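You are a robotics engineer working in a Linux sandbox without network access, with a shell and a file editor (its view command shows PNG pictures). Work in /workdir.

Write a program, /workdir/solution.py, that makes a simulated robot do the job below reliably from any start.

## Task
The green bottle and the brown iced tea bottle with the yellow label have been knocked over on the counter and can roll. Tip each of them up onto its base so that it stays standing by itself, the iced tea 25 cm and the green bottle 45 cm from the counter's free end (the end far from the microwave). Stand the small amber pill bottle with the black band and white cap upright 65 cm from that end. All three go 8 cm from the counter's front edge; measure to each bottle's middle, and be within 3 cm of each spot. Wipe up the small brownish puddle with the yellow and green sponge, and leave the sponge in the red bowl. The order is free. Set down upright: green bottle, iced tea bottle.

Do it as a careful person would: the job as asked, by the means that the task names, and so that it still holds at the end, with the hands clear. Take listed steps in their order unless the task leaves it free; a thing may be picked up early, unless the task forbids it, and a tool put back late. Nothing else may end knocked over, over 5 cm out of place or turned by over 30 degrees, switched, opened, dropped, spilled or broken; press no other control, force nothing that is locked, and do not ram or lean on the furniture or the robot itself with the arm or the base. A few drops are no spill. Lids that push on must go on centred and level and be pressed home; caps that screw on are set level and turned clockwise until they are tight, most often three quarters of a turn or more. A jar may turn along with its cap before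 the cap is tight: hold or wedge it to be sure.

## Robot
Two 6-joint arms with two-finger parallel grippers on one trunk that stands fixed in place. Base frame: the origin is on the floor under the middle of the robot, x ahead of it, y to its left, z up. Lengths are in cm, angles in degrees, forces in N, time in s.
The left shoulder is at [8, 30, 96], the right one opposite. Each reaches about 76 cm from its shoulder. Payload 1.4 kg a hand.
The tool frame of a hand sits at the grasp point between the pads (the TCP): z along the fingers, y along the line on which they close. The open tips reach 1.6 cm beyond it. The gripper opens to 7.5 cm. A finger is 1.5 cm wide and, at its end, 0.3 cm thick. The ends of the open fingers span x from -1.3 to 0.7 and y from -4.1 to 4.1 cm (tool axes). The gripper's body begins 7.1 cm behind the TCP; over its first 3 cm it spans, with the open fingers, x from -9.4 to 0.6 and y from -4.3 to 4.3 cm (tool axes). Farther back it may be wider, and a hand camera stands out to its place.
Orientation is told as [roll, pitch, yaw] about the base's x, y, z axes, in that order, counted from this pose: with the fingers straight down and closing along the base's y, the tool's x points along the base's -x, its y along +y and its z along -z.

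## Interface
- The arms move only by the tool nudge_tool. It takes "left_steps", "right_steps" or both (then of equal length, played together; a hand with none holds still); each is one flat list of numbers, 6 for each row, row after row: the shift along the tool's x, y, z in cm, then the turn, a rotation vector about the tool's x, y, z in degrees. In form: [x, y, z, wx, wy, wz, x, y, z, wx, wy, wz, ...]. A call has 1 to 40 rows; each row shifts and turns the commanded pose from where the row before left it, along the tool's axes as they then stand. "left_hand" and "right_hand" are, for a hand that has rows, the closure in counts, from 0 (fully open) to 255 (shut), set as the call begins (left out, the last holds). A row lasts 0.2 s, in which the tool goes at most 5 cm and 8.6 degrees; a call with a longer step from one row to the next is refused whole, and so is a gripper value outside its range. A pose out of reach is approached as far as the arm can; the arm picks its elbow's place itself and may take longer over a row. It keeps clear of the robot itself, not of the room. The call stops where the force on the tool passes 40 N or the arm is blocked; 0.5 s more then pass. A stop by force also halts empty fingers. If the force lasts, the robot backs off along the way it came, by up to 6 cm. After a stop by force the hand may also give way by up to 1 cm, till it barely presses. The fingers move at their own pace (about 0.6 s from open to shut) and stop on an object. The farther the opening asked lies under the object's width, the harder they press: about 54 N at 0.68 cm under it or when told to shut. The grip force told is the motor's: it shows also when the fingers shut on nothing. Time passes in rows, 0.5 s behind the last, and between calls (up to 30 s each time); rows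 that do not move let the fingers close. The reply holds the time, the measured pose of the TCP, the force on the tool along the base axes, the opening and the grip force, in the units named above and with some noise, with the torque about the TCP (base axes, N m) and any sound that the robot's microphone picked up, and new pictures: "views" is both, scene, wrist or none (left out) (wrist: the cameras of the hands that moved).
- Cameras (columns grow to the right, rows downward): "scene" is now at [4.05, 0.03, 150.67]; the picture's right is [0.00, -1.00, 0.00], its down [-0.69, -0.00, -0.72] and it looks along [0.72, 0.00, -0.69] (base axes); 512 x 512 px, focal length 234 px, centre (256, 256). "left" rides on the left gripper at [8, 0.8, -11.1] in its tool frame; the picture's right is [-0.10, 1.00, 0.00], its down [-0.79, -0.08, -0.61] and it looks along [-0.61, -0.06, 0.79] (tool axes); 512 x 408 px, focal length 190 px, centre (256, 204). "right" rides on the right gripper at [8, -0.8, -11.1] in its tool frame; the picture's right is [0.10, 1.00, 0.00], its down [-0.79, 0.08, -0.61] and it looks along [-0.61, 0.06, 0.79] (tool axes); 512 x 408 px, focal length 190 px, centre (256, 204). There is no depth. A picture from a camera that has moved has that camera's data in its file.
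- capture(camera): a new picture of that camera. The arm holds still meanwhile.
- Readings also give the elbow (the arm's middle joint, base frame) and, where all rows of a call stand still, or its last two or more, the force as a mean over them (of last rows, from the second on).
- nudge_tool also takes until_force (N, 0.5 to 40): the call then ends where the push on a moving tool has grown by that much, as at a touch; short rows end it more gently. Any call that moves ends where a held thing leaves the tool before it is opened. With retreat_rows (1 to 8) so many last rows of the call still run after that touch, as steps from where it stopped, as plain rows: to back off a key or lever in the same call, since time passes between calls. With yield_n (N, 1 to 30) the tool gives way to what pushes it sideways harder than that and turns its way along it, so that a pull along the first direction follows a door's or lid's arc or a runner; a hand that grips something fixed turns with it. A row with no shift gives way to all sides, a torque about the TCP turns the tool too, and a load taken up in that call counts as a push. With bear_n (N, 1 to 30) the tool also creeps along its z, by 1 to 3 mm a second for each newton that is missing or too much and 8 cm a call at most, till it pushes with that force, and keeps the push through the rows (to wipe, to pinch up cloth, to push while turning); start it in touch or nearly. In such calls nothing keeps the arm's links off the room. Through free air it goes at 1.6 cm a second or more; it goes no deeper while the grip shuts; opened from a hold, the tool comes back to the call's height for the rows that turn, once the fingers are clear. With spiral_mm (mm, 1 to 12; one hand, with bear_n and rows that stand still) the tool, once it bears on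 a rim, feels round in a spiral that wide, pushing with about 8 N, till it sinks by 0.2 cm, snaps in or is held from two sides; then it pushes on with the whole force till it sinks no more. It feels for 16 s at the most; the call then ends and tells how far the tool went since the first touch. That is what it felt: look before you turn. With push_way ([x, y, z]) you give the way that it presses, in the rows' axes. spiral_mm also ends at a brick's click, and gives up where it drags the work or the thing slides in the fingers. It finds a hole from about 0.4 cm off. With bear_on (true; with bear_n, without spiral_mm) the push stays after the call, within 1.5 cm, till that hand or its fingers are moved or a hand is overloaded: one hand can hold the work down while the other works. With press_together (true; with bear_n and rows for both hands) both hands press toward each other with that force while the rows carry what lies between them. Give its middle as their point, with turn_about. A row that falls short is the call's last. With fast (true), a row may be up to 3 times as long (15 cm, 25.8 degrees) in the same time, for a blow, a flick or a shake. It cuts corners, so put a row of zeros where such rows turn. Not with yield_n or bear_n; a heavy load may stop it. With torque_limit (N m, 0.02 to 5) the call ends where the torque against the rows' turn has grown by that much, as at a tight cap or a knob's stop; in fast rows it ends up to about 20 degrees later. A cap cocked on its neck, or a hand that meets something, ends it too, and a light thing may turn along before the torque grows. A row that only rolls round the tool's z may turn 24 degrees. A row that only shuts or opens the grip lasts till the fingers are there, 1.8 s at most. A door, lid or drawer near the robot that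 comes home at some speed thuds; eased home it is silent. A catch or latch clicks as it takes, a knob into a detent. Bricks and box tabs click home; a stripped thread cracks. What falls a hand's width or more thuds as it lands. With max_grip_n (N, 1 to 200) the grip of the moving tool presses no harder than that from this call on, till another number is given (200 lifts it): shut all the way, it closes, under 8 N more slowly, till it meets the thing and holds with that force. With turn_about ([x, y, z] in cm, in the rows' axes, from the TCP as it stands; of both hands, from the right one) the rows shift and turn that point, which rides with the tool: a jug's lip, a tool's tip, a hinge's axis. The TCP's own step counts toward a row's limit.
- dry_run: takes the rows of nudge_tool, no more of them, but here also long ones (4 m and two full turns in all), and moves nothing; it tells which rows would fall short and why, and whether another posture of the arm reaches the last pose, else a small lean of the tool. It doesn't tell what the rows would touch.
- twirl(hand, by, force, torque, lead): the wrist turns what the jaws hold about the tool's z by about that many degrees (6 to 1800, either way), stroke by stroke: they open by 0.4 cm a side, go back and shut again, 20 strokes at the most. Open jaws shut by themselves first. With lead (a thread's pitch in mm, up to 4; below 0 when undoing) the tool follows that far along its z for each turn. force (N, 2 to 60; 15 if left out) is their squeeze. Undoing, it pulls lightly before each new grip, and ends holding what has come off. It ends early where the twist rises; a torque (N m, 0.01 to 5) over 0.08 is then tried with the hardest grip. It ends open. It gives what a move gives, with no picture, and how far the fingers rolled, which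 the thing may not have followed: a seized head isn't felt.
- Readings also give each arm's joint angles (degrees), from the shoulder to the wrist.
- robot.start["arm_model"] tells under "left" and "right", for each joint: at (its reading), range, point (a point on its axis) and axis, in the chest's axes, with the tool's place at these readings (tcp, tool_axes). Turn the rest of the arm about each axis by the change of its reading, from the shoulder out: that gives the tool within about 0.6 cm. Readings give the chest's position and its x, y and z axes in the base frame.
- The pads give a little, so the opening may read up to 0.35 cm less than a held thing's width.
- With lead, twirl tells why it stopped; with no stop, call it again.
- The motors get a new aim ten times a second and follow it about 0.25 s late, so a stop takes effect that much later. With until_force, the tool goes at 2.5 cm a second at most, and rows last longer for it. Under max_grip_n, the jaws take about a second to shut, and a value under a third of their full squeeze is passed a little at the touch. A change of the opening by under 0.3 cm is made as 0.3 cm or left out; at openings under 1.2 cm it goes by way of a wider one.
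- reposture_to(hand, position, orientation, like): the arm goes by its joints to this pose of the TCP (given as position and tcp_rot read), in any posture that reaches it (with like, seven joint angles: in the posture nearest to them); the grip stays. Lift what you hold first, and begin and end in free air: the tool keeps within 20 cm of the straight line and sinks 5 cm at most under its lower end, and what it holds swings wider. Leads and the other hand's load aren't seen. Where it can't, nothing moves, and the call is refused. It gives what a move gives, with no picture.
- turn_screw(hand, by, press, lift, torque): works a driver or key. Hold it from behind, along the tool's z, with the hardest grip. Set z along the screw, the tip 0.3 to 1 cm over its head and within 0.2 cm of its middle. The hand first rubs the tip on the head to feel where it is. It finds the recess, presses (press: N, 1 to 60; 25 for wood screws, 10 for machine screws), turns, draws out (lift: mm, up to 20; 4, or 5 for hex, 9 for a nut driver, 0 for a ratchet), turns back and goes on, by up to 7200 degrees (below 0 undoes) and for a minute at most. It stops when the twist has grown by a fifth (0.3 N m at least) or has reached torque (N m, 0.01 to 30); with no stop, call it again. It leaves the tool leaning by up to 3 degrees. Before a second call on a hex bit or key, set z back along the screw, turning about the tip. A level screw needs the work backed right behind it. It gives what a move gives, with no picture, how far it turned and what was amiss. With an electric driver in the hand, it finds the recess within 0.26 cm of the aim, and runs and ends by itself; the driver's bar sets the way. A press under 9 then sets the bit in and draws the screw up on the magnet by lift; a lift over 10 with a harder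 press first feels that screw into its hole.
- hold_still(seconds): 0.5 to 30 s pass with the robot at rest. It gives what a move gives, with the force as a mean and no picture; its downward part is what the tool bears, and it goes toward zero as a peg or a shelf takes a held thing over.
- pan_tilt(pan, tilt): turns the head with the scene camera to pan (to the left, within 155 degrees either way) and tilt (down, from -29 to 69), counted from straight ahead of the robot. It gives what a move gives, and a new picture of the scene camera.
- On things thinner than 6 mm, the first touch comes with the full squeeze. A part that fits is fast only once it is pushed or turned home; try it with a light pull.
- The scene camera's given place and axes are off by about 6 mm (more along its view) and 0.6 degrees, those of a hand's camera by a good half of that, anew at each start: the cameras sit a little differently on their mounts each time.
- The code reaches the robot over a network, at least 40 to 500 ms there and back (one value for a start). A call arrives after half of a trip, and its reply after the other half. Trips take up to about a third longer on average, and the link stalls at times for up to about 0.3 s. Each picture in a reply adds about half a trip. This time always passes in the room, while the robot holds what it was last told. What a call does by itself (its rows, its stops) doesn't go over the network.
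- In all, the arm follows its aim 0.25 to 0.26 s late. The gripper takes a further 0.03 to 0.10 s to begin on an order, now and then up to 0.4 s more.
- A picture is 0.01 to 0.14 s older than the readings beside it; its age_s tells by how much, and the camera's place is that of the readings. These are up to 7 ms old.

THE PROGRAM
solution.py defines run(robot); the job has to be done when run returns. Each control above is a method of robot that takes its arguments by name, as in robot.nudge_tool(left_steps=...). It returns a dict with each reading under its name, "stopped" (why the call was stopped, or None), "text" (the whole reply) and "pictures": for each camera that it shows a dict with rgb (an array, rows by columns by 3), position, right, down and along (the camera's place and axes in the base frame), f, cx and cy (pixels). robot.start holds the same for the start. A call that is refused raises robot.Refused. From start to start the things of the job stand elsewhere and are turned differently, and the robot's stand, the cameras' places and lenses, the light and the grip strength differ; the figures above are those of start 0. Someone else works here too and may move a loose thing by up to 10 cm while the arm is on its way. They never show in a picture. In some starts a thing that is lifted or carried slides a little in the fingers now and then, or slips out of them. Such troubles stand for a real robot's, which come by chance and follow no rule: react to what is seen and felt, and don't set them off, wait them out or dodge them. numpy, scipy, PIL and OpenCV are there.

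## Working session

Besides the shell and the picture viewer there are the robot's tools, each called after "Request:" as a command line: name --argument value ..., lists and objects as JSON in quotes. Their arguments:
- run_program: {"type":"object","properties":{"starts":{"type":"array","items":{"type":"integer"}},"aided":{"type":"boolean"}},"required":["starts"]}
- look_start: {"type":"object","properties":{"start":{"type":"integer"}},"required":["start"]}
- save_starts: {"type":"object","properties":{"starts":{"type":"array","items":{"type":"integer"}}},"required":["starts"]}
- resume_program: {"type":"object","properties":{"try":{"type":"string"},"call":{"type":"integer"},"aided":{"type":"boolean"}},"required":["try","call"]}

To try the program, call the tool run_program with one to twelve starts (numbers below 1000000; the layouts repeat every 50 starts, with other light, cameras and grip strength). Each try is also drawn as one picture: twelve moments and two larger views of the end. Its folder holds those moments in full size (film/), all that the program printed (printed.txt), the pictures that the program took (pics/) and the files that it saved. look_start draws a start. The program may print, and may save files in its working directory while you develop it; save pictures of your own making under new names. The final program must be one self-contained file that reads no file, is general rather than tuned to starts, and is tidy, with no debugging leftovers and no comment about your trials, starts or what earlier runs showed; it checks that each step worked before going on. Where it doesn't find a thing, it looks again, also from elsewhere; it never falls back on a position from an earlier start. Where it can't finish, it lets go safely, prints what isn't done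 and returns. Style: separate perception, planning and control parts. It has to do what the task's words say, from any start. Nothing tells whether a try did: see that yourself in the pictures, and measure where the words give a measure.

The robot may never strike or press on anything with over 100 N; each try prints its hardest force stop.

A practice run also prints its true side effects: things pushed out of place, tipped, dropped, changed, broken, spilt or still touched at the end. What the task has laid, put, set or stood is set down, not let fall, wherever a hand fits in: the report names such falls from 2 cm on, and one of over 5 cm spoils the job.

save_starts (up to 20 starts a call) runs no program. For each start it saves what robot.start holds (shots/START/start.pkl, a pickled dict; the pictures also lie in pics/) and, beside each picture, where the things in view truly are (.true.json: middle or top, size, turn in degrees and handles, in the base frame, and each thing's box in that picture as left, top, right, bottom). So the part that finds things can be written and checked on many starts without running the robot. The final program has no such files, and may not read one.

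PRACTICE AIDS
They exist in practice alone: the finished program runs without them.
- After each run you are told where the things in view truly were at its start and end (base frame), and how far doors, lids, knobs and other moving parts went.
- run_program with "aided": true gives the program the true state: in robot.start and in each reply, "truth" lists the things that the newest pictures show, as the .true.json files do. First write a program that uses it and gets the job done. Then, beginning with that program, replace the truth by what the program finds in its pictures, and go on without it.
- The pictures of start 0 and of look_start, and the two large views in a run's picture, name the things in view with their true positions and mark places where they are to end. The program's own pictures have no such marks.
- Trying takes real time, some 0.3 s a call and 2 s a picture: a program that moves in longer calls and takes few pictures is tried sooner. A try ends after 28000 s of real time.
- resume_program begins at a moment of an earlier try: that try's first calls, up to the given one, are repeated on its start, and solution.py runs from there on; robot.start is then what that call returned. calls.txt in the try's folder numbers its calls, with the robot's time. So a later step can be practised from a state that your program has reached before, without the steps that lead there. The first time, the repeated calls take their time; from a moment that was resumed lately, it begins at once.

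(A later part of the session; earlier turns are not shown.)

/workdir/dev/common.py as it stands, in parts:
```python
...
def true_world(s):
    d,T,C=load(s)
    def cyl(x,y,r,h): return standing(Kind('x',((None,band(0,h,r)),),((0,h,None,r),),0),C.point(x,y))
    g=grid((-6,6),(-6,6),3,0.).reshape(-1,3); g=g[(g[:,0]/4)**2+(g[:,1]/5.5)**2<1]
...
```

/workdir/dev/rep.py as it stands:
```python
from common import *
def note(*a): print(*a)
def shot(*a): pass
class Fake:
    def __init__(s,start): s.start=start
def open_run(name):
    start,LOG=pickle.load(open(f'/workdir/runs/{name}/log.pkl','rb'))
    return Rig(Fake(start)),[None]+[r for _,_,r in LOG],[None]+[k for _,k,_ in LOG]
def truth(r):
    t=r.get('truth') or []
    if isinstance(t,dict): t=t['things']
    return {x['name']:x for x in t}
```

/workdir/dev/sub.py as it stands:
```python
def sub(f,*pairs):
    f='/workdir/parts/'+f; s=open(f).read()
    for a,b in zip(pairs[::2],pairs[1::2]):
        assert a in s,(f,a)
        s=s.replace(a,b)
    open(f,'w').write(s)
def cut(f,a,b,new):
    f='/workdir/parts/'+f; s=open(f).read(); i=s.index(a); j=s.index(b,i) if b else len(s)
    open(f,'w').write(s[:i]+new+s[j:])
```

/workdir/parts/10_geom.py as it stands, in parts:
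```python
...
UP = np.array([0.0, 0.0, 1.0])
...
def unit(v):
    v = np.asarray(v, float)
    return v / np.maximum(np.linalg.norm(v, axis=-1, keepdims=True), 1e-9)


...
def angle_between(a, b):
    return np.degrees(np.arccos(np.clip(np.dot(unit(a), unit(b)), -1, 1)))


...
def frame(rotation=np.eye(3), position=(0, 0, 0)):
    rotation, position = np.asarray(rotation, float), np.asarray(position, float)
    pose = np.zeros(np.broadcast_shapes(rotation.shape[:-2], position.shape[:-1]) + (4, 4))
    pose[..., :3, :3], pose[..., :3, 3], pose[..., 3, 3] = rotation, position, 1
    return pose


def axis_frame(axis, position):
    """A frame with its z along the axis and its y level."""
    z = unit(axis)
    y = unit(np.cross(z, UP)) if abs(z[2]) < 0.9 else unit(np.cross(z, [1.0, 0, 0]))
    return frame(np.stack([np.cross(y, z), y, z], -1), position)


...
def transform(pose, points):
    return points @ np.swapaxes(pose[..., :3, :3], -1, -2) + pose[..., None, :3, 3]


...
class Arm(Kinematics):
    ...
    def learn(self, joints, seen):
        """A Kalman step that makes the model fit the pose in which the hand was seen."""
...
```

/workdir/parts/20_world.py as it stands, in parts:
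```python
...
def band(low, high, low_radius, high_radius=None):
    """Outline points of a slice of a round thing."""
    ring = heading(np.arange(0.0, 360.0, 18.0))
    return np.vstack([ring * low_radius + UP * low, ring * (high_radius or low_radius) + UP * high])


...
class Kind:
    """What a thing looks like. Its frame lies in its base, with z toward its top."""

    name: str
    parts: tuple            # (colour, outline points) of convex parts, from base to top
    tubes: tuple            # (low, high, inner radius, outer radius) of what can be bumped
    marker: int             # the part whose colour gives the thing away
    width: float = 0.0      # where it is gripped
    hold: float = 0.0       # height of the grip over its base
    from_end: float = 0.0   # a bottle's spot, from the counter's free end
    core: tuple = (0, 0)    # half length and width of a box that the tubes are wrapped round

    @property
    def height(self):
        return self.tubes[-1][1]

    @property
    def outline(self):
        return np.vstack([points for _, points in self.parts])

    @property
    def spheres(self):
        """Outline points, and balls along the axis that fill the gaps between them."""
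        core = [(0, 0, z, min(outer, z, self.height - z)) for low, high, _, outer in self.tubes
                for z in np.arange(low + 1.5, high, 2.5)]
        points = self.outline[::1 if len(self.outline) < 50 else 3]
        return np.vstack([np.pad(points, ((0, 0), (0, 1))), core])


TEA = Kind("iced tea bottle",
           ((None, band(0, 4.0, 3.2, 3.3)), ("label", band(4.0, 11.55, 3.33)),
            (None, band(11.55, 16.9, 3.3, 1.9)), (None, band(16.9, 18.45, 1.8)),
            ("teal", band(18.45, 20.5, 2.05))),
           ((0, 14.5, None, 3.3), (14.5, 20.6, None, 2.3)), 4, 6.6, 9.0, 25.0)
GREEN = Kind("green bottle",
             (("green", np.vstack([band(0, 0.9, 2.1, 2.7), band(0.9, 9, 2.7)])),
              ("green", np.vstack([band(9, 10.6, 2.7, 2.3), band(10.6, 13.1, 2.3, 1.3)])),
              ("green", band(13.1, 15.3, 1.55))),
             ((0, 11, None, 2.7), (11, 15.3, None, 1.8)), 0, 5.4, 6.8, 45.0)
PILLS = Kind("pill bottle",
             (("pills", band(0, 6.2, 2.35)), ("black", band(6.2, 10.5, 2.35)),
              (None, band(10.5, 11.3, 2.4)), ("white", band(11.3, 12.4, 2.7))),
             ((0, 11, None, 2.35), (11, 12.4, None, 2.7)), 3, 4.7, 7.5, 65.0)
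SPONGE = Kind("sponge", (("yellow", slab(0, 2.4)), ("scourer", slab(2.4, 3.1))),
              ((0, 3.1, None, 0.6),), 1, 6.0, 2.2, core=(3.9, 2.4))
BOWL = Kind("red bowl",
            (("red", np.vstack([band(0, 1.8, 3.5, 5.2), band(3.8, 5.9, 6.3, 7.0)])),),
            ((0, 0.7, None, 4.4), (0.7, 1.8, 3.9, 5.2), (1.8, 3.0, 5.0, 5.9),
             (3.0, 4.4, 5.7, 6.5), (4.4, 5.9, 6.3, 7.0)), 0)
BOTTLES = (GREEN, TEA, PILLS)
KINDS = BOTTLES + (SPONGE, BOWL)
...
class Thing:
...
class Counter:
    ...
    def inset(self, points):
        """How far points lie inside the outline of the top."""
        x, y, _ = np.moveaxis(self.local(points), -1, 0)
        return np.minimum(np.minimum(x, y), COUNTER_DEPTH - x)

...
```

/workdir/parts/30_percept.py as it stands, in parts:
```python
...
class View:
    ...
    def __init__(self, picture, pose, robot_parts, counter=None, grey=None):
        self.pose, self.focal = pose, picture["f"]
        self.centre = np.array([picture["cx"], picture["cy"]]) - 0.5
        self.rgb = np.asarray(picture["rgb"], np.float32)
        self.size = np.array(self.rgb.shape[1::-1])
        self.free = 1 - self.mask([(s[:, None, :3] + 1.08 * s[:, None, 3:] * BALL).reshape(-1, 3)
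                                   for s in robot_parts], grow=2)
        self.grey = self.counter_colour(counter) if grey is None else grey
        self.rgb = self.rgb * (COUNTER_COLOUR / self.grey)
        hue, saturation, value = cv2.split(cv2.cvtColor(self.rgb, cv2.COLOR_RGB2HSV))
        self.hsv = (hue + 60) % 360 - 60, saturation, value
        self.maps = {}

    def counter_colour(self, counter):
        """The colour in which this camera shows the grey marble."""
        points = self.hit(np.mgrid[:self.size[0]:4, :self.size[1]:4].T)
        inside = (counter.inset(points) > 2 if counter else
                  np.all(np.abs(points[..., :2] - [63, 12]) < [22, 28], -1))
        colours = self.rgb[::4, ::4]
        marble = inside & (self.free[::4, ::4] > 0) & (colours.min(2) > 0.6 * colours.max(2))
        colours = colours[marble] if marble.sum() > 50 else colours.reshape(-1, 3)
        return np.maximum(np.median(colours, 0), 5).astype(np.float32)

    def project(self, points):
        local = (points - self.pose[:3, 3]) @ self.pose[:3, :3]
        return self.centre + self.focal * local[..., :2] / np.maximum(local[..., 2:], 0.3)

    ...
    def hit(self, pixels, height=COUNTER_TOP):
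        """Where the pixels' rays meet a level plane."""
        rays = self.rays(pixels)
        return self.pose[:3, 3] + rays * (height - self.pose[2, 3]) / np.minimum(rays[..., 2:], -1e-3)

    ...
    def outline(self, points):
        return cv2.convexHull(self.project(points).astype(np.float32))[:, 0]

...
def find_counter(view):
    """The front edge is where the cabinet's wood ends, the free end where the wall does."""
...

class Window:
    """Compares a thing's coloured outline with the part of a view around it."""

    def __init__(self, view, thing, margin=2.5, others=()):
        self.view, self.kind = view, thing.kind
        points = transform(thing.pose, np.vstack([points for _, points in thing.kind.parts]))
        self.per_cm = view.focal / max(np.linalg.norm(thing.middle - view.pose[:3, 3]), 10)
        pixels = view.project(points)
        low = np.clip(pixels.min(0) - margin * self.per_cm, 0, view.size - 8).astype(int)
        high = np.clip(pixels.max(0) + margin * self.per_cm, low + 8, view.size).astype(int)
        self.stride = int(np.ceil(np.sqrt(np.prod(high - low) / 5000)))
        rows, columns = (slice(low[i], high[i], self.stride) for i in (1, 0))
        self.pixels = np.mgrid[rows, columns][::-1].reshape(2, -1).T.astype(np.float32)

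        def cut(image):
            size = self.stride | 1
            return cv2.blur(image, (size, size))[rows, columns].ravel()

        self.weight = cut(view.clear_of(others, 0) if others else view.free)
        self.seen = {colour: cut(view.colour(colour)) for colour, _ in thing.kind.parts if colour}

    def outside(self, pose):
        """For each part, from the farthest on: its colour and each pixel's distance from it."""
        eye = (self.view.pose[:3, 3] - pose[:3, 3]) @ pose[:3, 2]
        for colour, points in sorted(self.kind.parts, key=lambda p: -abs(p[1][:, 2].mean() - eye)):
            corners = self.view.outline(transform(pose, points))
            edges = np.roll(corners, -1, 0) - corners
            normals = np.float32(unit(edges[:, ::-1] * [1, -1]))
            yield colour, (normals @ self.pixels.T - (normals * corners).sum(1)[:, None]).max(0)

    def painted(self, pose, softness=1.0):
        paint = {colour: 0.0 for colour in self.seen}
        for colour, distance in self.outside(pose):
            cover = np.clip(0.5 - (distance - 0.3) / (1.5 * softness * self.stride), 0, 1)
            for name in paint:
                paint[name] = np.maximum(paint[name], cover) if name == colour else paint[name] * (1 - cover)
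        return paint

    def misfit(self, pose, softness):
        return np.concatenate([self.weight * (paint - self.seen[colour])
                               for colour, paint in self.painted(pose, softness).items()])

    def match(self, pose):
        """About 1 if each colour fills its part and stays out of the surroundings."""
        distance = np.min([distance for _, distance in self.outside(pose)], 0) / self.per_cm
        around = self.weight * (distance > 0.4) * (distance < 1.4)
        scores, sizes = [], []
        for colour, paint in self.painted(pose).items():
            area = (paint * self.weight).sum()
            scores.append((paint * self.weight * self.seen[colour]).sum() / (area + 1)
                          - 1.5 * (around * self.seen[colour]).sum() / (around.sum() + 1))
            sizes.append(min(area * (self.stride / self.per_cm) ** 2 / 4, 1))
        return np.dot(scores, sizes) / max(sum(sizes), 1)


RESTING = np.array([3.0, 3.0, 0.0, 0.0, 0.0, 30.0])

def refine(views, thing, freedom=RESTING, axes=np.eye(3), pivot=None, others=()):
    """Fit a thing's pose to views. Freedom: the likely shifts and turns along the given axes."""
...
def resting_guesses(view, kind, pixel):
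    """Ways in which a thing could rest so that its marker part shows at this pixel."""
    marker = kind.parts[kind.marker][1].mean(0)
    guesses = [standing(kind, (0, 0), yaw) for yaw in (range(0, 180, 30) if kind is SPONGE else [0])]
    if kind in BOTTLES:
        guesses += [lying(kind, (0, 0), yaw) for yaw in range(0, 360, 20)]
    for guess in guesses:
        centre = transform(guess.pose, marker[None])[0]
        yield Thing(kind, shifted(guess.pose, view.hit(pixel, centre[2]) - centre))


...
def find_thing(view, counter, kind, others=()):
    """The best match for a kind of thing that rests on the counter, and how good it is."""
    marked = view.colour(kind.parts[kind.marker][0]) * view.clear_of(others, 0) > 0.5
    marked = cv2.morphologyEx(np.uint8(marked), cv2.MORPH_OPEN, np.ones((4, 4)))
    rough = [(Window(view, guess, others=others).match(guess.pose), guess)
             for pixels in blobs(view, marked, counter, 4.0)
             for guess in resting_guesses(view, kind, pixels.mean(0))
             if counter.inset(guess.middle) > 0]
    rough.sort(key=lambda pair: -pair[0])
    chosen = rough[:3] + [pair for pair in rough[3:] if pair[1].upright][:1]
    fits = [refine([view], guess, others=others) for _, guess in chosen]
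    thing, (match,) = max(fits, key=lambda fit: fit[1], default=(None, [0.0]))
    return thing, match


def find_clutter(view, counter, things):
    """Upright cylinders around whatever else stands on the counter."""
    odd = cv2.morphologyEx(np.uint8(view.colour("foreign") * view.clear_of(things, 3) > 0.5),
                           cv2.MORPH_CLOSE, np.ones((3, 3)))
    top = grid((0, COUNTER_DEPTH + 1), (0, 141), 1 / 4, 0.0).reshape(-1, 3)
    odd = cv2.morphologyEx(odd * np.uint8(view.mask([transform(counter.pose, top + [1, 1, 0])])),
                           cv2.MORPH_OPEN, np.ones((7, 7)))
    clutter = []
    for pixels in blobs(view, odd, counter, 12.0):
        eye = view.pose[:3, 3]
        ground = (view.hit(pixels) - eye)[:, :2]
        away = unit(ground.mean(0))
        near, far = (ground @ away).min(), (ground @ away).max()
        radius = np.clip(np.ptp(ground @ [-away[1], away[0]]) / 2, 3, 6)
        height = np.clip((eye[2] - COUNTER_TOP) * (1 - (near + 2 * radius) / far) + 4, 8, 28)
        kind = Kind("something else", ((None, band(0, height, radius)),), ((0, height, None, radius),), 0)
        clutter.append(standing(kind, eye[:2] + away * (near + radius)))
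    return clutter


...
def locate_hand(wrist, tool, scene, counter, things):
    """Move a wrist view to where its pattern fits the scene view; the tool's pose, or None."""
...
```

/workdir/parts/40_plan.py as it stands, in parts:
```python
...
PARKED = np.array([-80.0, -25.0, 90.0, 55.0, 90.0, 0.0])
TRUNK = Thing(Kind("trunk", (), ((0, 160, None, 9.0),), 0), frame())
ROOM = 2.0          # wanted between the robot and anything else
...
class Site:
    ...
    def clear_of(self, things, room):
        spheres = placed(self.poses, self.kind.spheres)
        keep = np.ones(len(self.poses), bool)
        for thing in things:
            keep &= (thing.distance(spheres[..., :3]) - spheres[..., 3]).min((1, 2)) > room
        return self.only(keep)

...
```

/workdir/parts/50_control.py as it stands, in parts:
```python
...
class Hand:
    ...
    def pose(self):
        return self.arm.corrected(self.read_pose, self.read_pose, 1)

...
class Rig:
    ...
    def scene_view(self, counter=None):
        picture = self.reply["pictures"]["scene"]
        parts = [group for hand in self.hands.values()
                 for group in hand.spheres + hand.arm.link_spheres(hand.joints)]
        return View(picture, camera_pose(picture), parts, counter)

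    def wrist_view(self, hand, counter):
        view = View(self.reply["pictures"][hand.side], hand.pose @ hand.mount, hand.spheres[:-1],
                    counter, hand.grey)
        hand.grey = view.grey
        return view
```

View /workdir/view/m.png

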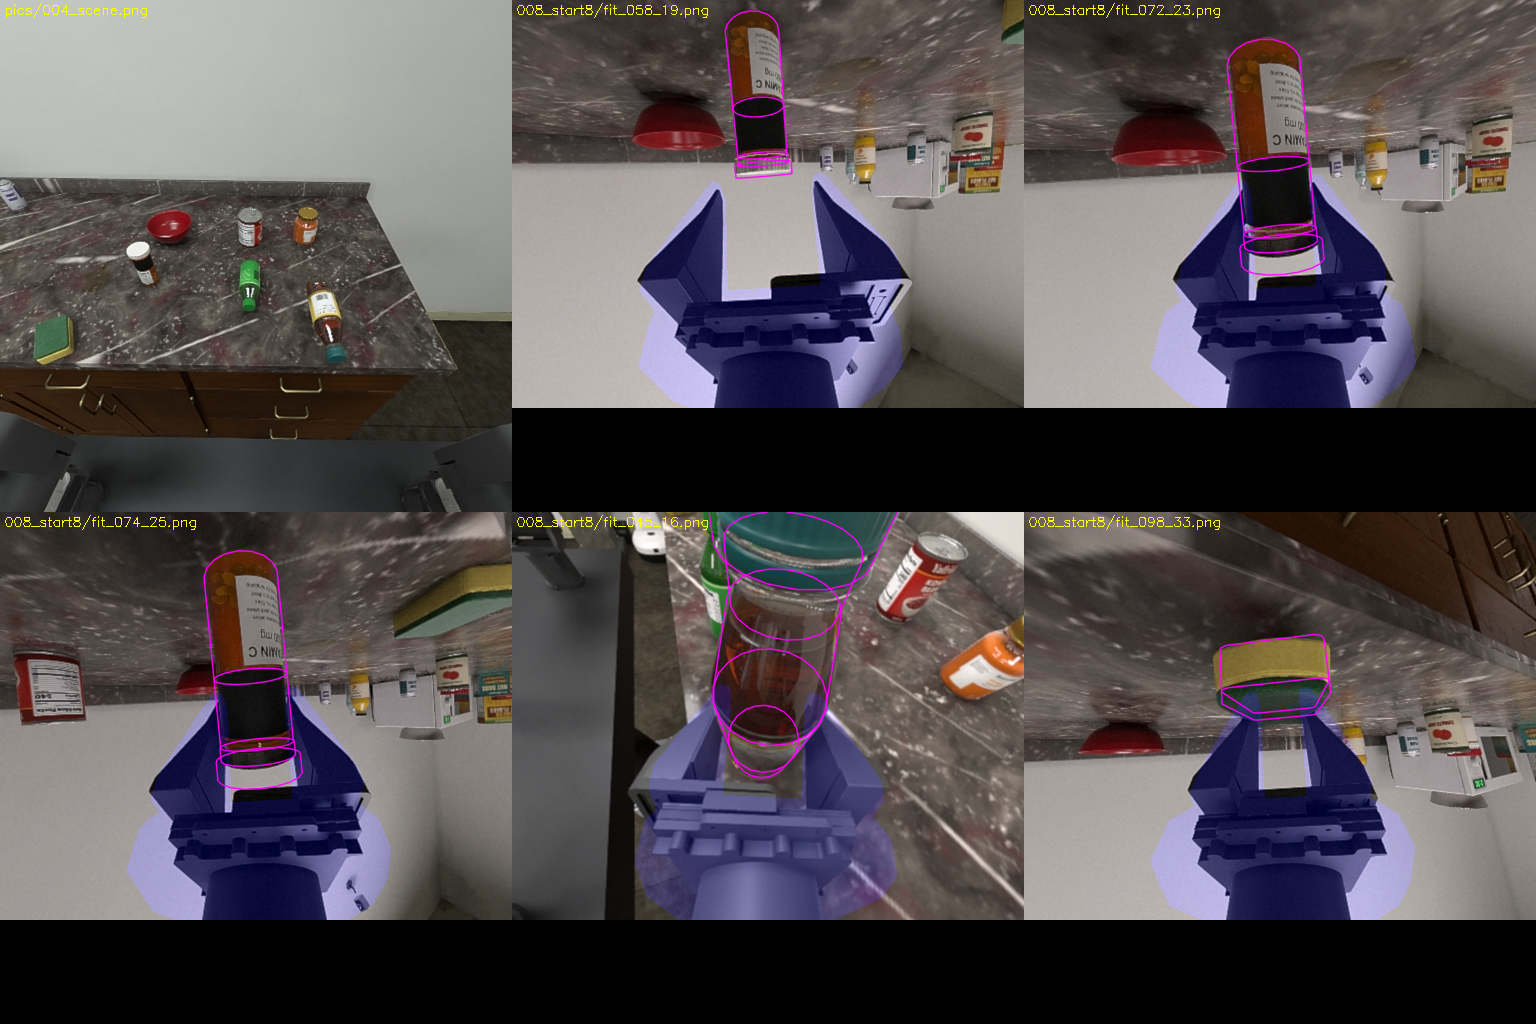

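```bash
cd /workdir; export OMP_NUM_THREADS=1; cp -r parts old/parts_ctx3
cat > /tmp/e1.py <<'EOF'
import sys; sys.path.insert(0,'/workdir/dev')
from sub import *
sub('20_world.py',
'    parts: tuple            # (colour, outline points) of convex parts, from base to top',
'    parts: tuple            # (colour or None for any, outline points) of convex parts',
'    marker: int             # the part whose colour gives the thing away\n',
'    marker: tuple = ()      # a colour that gives the thing away, and its height over the base\n',
'((0, 14.5, None, 3.3), (14.5, 20.6, None, 2.3)), 4, 6.6, 9.0, 25.0)','((0, 14.5, None, 3.3), (14.5, 20.6, None, 2.3)), ("teal", 19.5), 6.6, 9.0, 25.0)',
'(11, 15.3, None, 1.8)), 0, 5.4','(11, 15.3, None, 1.8)), ("green", 4.0), 5.4',
'(None, band(10.5, 11.3, 2.4)), ("white", band(11.3, 12.4, 2.7))),','(None, band(10.5, 12.3, 2.5, 2.7)), ("white", band(12.3, 12.4, 2.7))),',
'(11, 12.4, None, 2.7)), 3, 4.7','(11, 12.4, None, 2.7)), ("white", 11.8), 4.7',
'((0, 3.1, None, 0.6),), 1, 6.0','((0, 3.1, None, 0.6),), ("scourer", 2.8), 6.0',
'(4.4, 5.9, 6.3, 7.0)), 0)','(4.4, 5.9, 6.3, 7.0)), ("red", 3.0))')
sub('40_plan.py','((0, 160, None, 9.0),), 0)','((0, 160, None, 9.0),))')
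sub('30_percept.py',
'((0, height, None, radius),), 0)','((0, height, None, radius),))',
'        self.pose, self.focal = pose, picture["f"]\n','        self.pose, self.focal, self.counter = pose, picture["f"], counter\n',
'self.counter_colour(counter) if','self.counter_colour() if',
'def counter_colour(self, counter):','def counter_colour(self):',
'(counter.inset(points) > 2 if counter else','(self.counter.inset(points) > 2 if self.counter else',
'    marker = kind.parts[kind.marker][1].mean(0)\n','',
'centre = transform(guess.pose, marker[None])[0]','centre = guess.pose[:3, 3] + guess.axis * kind.marker[1]',
'view.colour(kind.parts[kind.marker][0])','view.colour(kind.marker[0])')
cut('30_percept.py','class Window:','RESTING =','''class Window:
    """Compares a thing's coloured outline with the part of a view around it."""

    def __init__(self, view, thing, margin=2.5, others=()):
        self.view, self.kind = view, thing.kind
        self.per_cm = view.focal / max(np.linalg.norm(thing.middle - view.pose[:3, 3]), 10)
        pixels = view.project(transform(thing.pose, thing.kind.outline))
        low = np.clip(pixels.min(0) - margin * self.per_cm, 0, view.size - 8).astype(int)
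        high = np.clip(pixels.max(0) + margin * self.per_cm, low + 8, view.size).astype(int)
        self.stride = int(np.ceil(np.sqrt(np.prod(high - low) / 5000)))
        rows, columns = (slice(low[i], high[i], self.stride) for i in (1, 0))
        self.pixels = np.mgrid[rows, columns][::-1].reshape(2, -1).T.astype(np.float32)

        def cut(image):
            size = self.stride | 1
            return cv2.blur(image, (size, size))[rows, columns].ravel()

        wall = cut(view.colour("white")) * (view.counter.inset(view.hit(self.pixels)) < 0)
        self.weight = cut(view.clear_of(others, 0) if others else view.free) * (1 - wall)
        self.seen = {colour: cut(view.colour(colour)) for colour, _ in thing.kind.parts if colour}

    def outside(self, pose):
        """For each part, from the farthest on: its colour and each pixel's distance from it."""
        eye = (self.view.pose[:3, 3] - pose[:3, 3]) @ pose[:3, 2]
        for colour, points in sorted(self.kind.parts, key=lambda p: -abs(p[1][:, 2].mean() - eye)):
            corners = self.view.outline(transform(pose, points))
            edges = np.roll(corners, -1, 0) - corners
            normals = np.float32(unit(edges[:, ::-1] * [1, -1]))
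            yield colour, (normals @ self.pixels.T - (normals * corners).sum(1)[:, None]).max(0)

    def painted(self, pose, softness=1.0):
        """How much of each pixel each colour should cover."""
        paint = dict.fromkeys([*self.seen, None], 0.0)
        for colour, distance in self.outside(pose):
            cover = np.clip(0.5 - (distance - 0.3) / (1.5 * softness * self.stride), 0, 1)
            for name, before in paint.items():
                paint[name] = np.maximum(before, cover) if name == colour else before * (1 - cover)
        return paint

    def misfit(self, pose, softness):
        paint = self.painted(pose, softness)
        return np.concatenate([self.weight * (paint[colour] - seen * (1 - 0.7 * paint[None]))
                               for colour, seen in self.seen.items()])

    def match(self, pose):
        """About 1 if each colour fills its part and stays out of the surroundings."""
        distance = np.min([distance for _, distance in self.outside(pose)], 0) / self.per_cm
        around = self.weight * (distance > 0.4) * (distance < 1.4)
        paint, scores, sizes = self.painted(pose), [], []
        for colour, seen in self.seen.items():
            inside = paint[colour] * self.weight
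            scores.append(inside @ seen / (inside.sum() + 1) - 1.5 * around @ seen / (around.sum() + 1))
            sizes.append(min(inside.sum() * (self.stride / self.per_cm) ** 2 / 4, 1))
        return np.dot(scores, sizes) / max(sum(sizes), 1)


''')
EOF
python3 /tmp/e1.py
sed -i 's/((0,h,None,r),),0)/((0,h,None,r),))/' dev/common.py
cat > dev/t_hand.py <<'EOF'
from rep import *
rig,R,K=open_run('008_start8')
rig.reply=R[3]; C=find_counter(rig.scene_view()); S=rig.scene_view(C)
NAME={TEA:'iced tea bottle',GREEN:'green bottle',PILLS:'pill bottle',SPONGE:'sponge'}
CAP={TEA:'lid',GREEN:'green bottle cap',PILLS:'pill bottle cap'}
things=[find_thing(S,C,k) for k in KINDS]; print([round(m,2) for _,m in things]); things=[t for t,_ in things]
ims=[]
for i,side,kind in [(5,'left',GREEN),(16,'left',GREEN),(18,'left',GREEN),(32,'right',TEA),(34,'right',TEA),(43,'right',TEA),(45,'right',TEA),(51,'right',TEA),(58,'left',PILLS),(62,'left',PILLS),(69,'left',PILLS),(72,'left',PILLS),(74,'left',PILLS),(80,'left',PILLS)]:
    rig.reply=R[i]; hand=rig.hands[side]; T=truth(R[i])
    if NAME[kind] not in T or CAP[kind] not in T: print(i,'no truth'); continue
    c=np.array(T[NAME[kind]]['centre']); ax=unit(np.array(T[CAP[kind]]['centre'])-c)
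    true=Thing(kind,axis_frame(ax,c-ax*(kind.height/2-0.15)))
    v=rig.wrist_view(hand,C); tool=locate_hand(v,hand.pose,S,C,things+[true])
    if tool is not None: hand.arm.learn(hand.joints,tool)
    v.pose=hand.pose@hand.mount; sc=rig.scene_view(C)
    out='%d %s'%(i,kind.name[:5])
    for views in ([v],[v,sc]):
        t,m=refine(views,true,np.array([1.,.5,1,2,8,2]),hand.pose[:3,:3],hand.pose[:3,3])
        out+=' | %s d %s ang %.1f'%(np.round(m,2),t.middle-true.middle,angle_between(t.axis,true.axis))
    print(out)
EOF
cd dev; python3 t_hand.py
```

```text
[np.float64(0.74), np.float64(0.8), np.float64(0.82), np.float64(0.88), np.float64(0.83)]
5 green | [0.95] d [-0.79  0.23 -0.04] ang 1.9 | [0.95 0.85] d [-0.79  0.23 -0.04] ang 1.8
16 green | [0.98] d [-0.54  0.1  -0.18] ang 1.5 | [0.98 0.6 ] d [-0.54  0.08 -0.21] ang 1.8
18 green | [0.98] d [-0.33  0.31  0.07] ang 0.9 | [0.98 0.81] d [-0.45  0.31 -0.  ] ang 1.6
32 iced  | [0.54] d [1.09 0.51 0.97] ang 18.8 | [0.56 0.7 ] d [1.05 0.57 0.92] ang 19.7
34 iced  | [0.55] d [1.29 0.46 0.75] ang 19.3 | [0.57 0.73] d [0.99 0.51 0.77] ang 21.6
43 iced  | [0.24] d [ 0.14 -0.05  0.69] ang 14.9 | [0.03 0.13] d [0.05 0.05 0.89] ang 16.0
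45 iced  | [0.02] d [ 0.2   1.61 -4.07] ang 2.4 | [0.01 0.19] d [ 0.23  0.83 -3.44] ang 0.9
51 iced  | [0.] d [ 0.04  1.21 -3.63] ang 3.0 | [-0.    0.23] d [ 0.09  0.86 -3.28] ang 1.5
58 pill  | [0.76] d [ 0.05  0.34 -0.17] ang 1.4 | [0.76 0.69] d [ 0.07  0.34 -0.18] ang 1.5
62 pill  | [0.74] d [ 0.12  0.35 -0.14] ang 1.3 | [0.74 0.76] d [ 0.14  0.36 -0.14] ang 1.3
69 pill  | [0.67] d [-0.13  0.19  0.04] ang 1.4 | [0.67 0.45] d [-0.13  0.15  0.04] ang 1.0
72 pill  | [0.71] d [-0.34  0.12  0.09] ang 1.5 | [0.72 0.62] d [-0.28  0.14  0.09] ang 1.9
74 pill  | [0.56] d [-0.18  0.38  0.11] ang 1.9 | [0.56 0.04] d [-0.17  0.38  0.11] ang 2.0
80 pill  | [0.67] d [-0.16  0.36  0.14] ang 2.6 | [0.68 0.2 ] d [-0.16  0.36  0.14] ang 2.6
```

```bash
cd /workdir/dev; export OMP_NUM_THREADS=1; python3 - <<'EOF'
from rep import *
rig,R,K=open_run('008_start8')
for i in (32,43,45,51):
    t=R[i]['truth']; t=t['things'] if isinstance(t,dict) else t
    for x in t:
        if 'tea' in x['name'] or 'lid' in x['name']: print(i,x)
EOF
```

```text
32 {'name': 'iced tea bottle', 'centre': [39.2, -17.1, 95.8], 'size': [6.6, 6.6, 20.3], 'yaw': -87.0, 'tilt': 90, 'foot_top_z': [91.7, 99.9]}
32 {'name': 'lid', 'centre': [29.5, -17.6, 95.8], 'size': [4.1, 4.1, 1.5], 'yaw': -87.0, 'tilt': 90, 'foot_top_z': [93.3, 98.3]}
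32 {'name': 'lid', 'centre': [72.0, -16.0, 102.4], 'size': [6.1, 6.1, 1.4], 'yaw': 0.0, 'tilt': 0, 'foot_top_z': [101.7, 103.1]}
43 {'name': 'iced tea bottle', 'centre': [39.0, -17.2, 98.5], 'size': [6.6, 6.6, 20.3], 'yaw': -86.0, 'tilt': 90, 'foot_top_z': [94.4, 102.6]}
43 {'name': 'lid', 'centre': [29.3, -17.7, 98.6], 'size': [4.1, 4.1, 1.5], 'yaw': -86.0, 'tilt': 90, 'foot_top_z': [96.1, 101.1]}
43 {'name': 'lid', 'centre': [72.0, -16.0, 102.4], 'size': [6.1, 6.1, 1.4], 'yaw': 0.0, 'tilt': 0, 'foot_top_z': [101.7, 103.1]}
45 {'name': 'iced tea bottle', 'centre': [36.3, -19.1, 104.5], 'size': [6.6, 6.6, 20.3], 'yaw': -124.0, 'tilt': 2, 'foot_top_z': [94.2, 114.8]}
45 {'name': 'lid', 'centre': [36.3, -18.7, 114.3], 'size': [4.1, 4.1, 1.5], 'yaw': -124.0, 'tilt': 2, 'foot_top_z': [113.4, 115.1]}
45 {'name': 'lid', 'centre': [72.0, -16.0, 102.4], 'size': [6.1, 6.1, 1.4], 'yaw': 0.0, 'tilt': 0, 'foot_top_z': [101.7, 103.1]}
51 {'name': 'iced tea bottle', 'centre': [36.4, -19.4, 102.7], 'size': [6.6, 6.6, 20.3], 'yaw': -123.0, 'tilt': 1, 'foot_top_z': [92.5, 112.9]}
51 {'name': 'lid', 'centre': [36.2, -19.4, 112.4], 'size': [4.1, 4.1, 1.5], 'yaw': -123.0, 'tilt': 1, 'foot_top_z': [111.6, 113.2]}
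51 {'name': 'lid', 'centre': [72.0, -16.0, 102.4], 'size': [6.1, 6.1, 1.4], 'yaw': 0.0, 'tilt': 0, 'foot_top_z': [101.7, 103.1]}
```

```bash
cd /workdir/dev; export OMP_NUM_THREADS=1; cat >> rep.py <<'EOF'
NAME={TEA:'iced tea bottle',GREEN:'green bottle',PILLS:'pill bottle',SPONGE:'sponge',BOWL:'red bowl'}
CAP={TEA:'lid',GREEN:'green bottle cap',PILLS:'pill bottle cap'}
def true_thing(r,kind):
    t=r.get('truth') or []; t=t['things'] if isinstance(t,dict) else t
    b=[x for x in t if x['name']==NAME[kind]]
    if not b: return None
    c=np.array(b[0]['centre'])
    if kind not in CAP: return Thing(kind,frame(position=c-UP*kind.height/2))
    caps=[np.array(x['centre']) for x in t if x['name']==CAP[kind] and np.linalg.norm(np.array(x['centre'])-c)<12]
    if not caps: return None
    ax=unit(caps[0]-c); return Thing(kind,axis_frame(ax,c-ax*(kind.height/2-0.15)))
EOF
python3 - <<'EOF'
s=open('t_hand.py').read()
i=s.index("    if NAME[kind] not in T"); j=s.index("    v=rig.wrist_view")
open('t_hand.py','w').write(s[:i]+"    true=true_thing(R[i],kind)\n"+s[j:])
EOF
python3 t_hand.py | grep iced
```

```text
32 iced  | [0.81] d [-1.14  0.43 -0.08] ang 2.2 | [0.8  0.82] d [-1.02  0.42 -0.15] ang 1.4
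34 iced  | [0.91] d [-1.36  0.39 -0.03] ang 4.1 | [0.91 0.81] d [-1.17  0.39 -0.16] ang 2.6
43 iced  | [0.62] d [-0.83  0.39 -0.06] ang 1.9 | [0.62 0.68] d [-0.83  0.4  -0.05] ang 1.9
45 iced  | [0.48] d [-0.99  0.31  1.89] ang 10.7 | [0.43 0.73] d [-0.79  0.6   0.67] ang 2.3
51 iced  | [-0.01] d [-1.52 -1.13  2.5 ] ang 11.0 | [0.39 0.75] d [-0.83  0.65  0.72] ang 3.0
```

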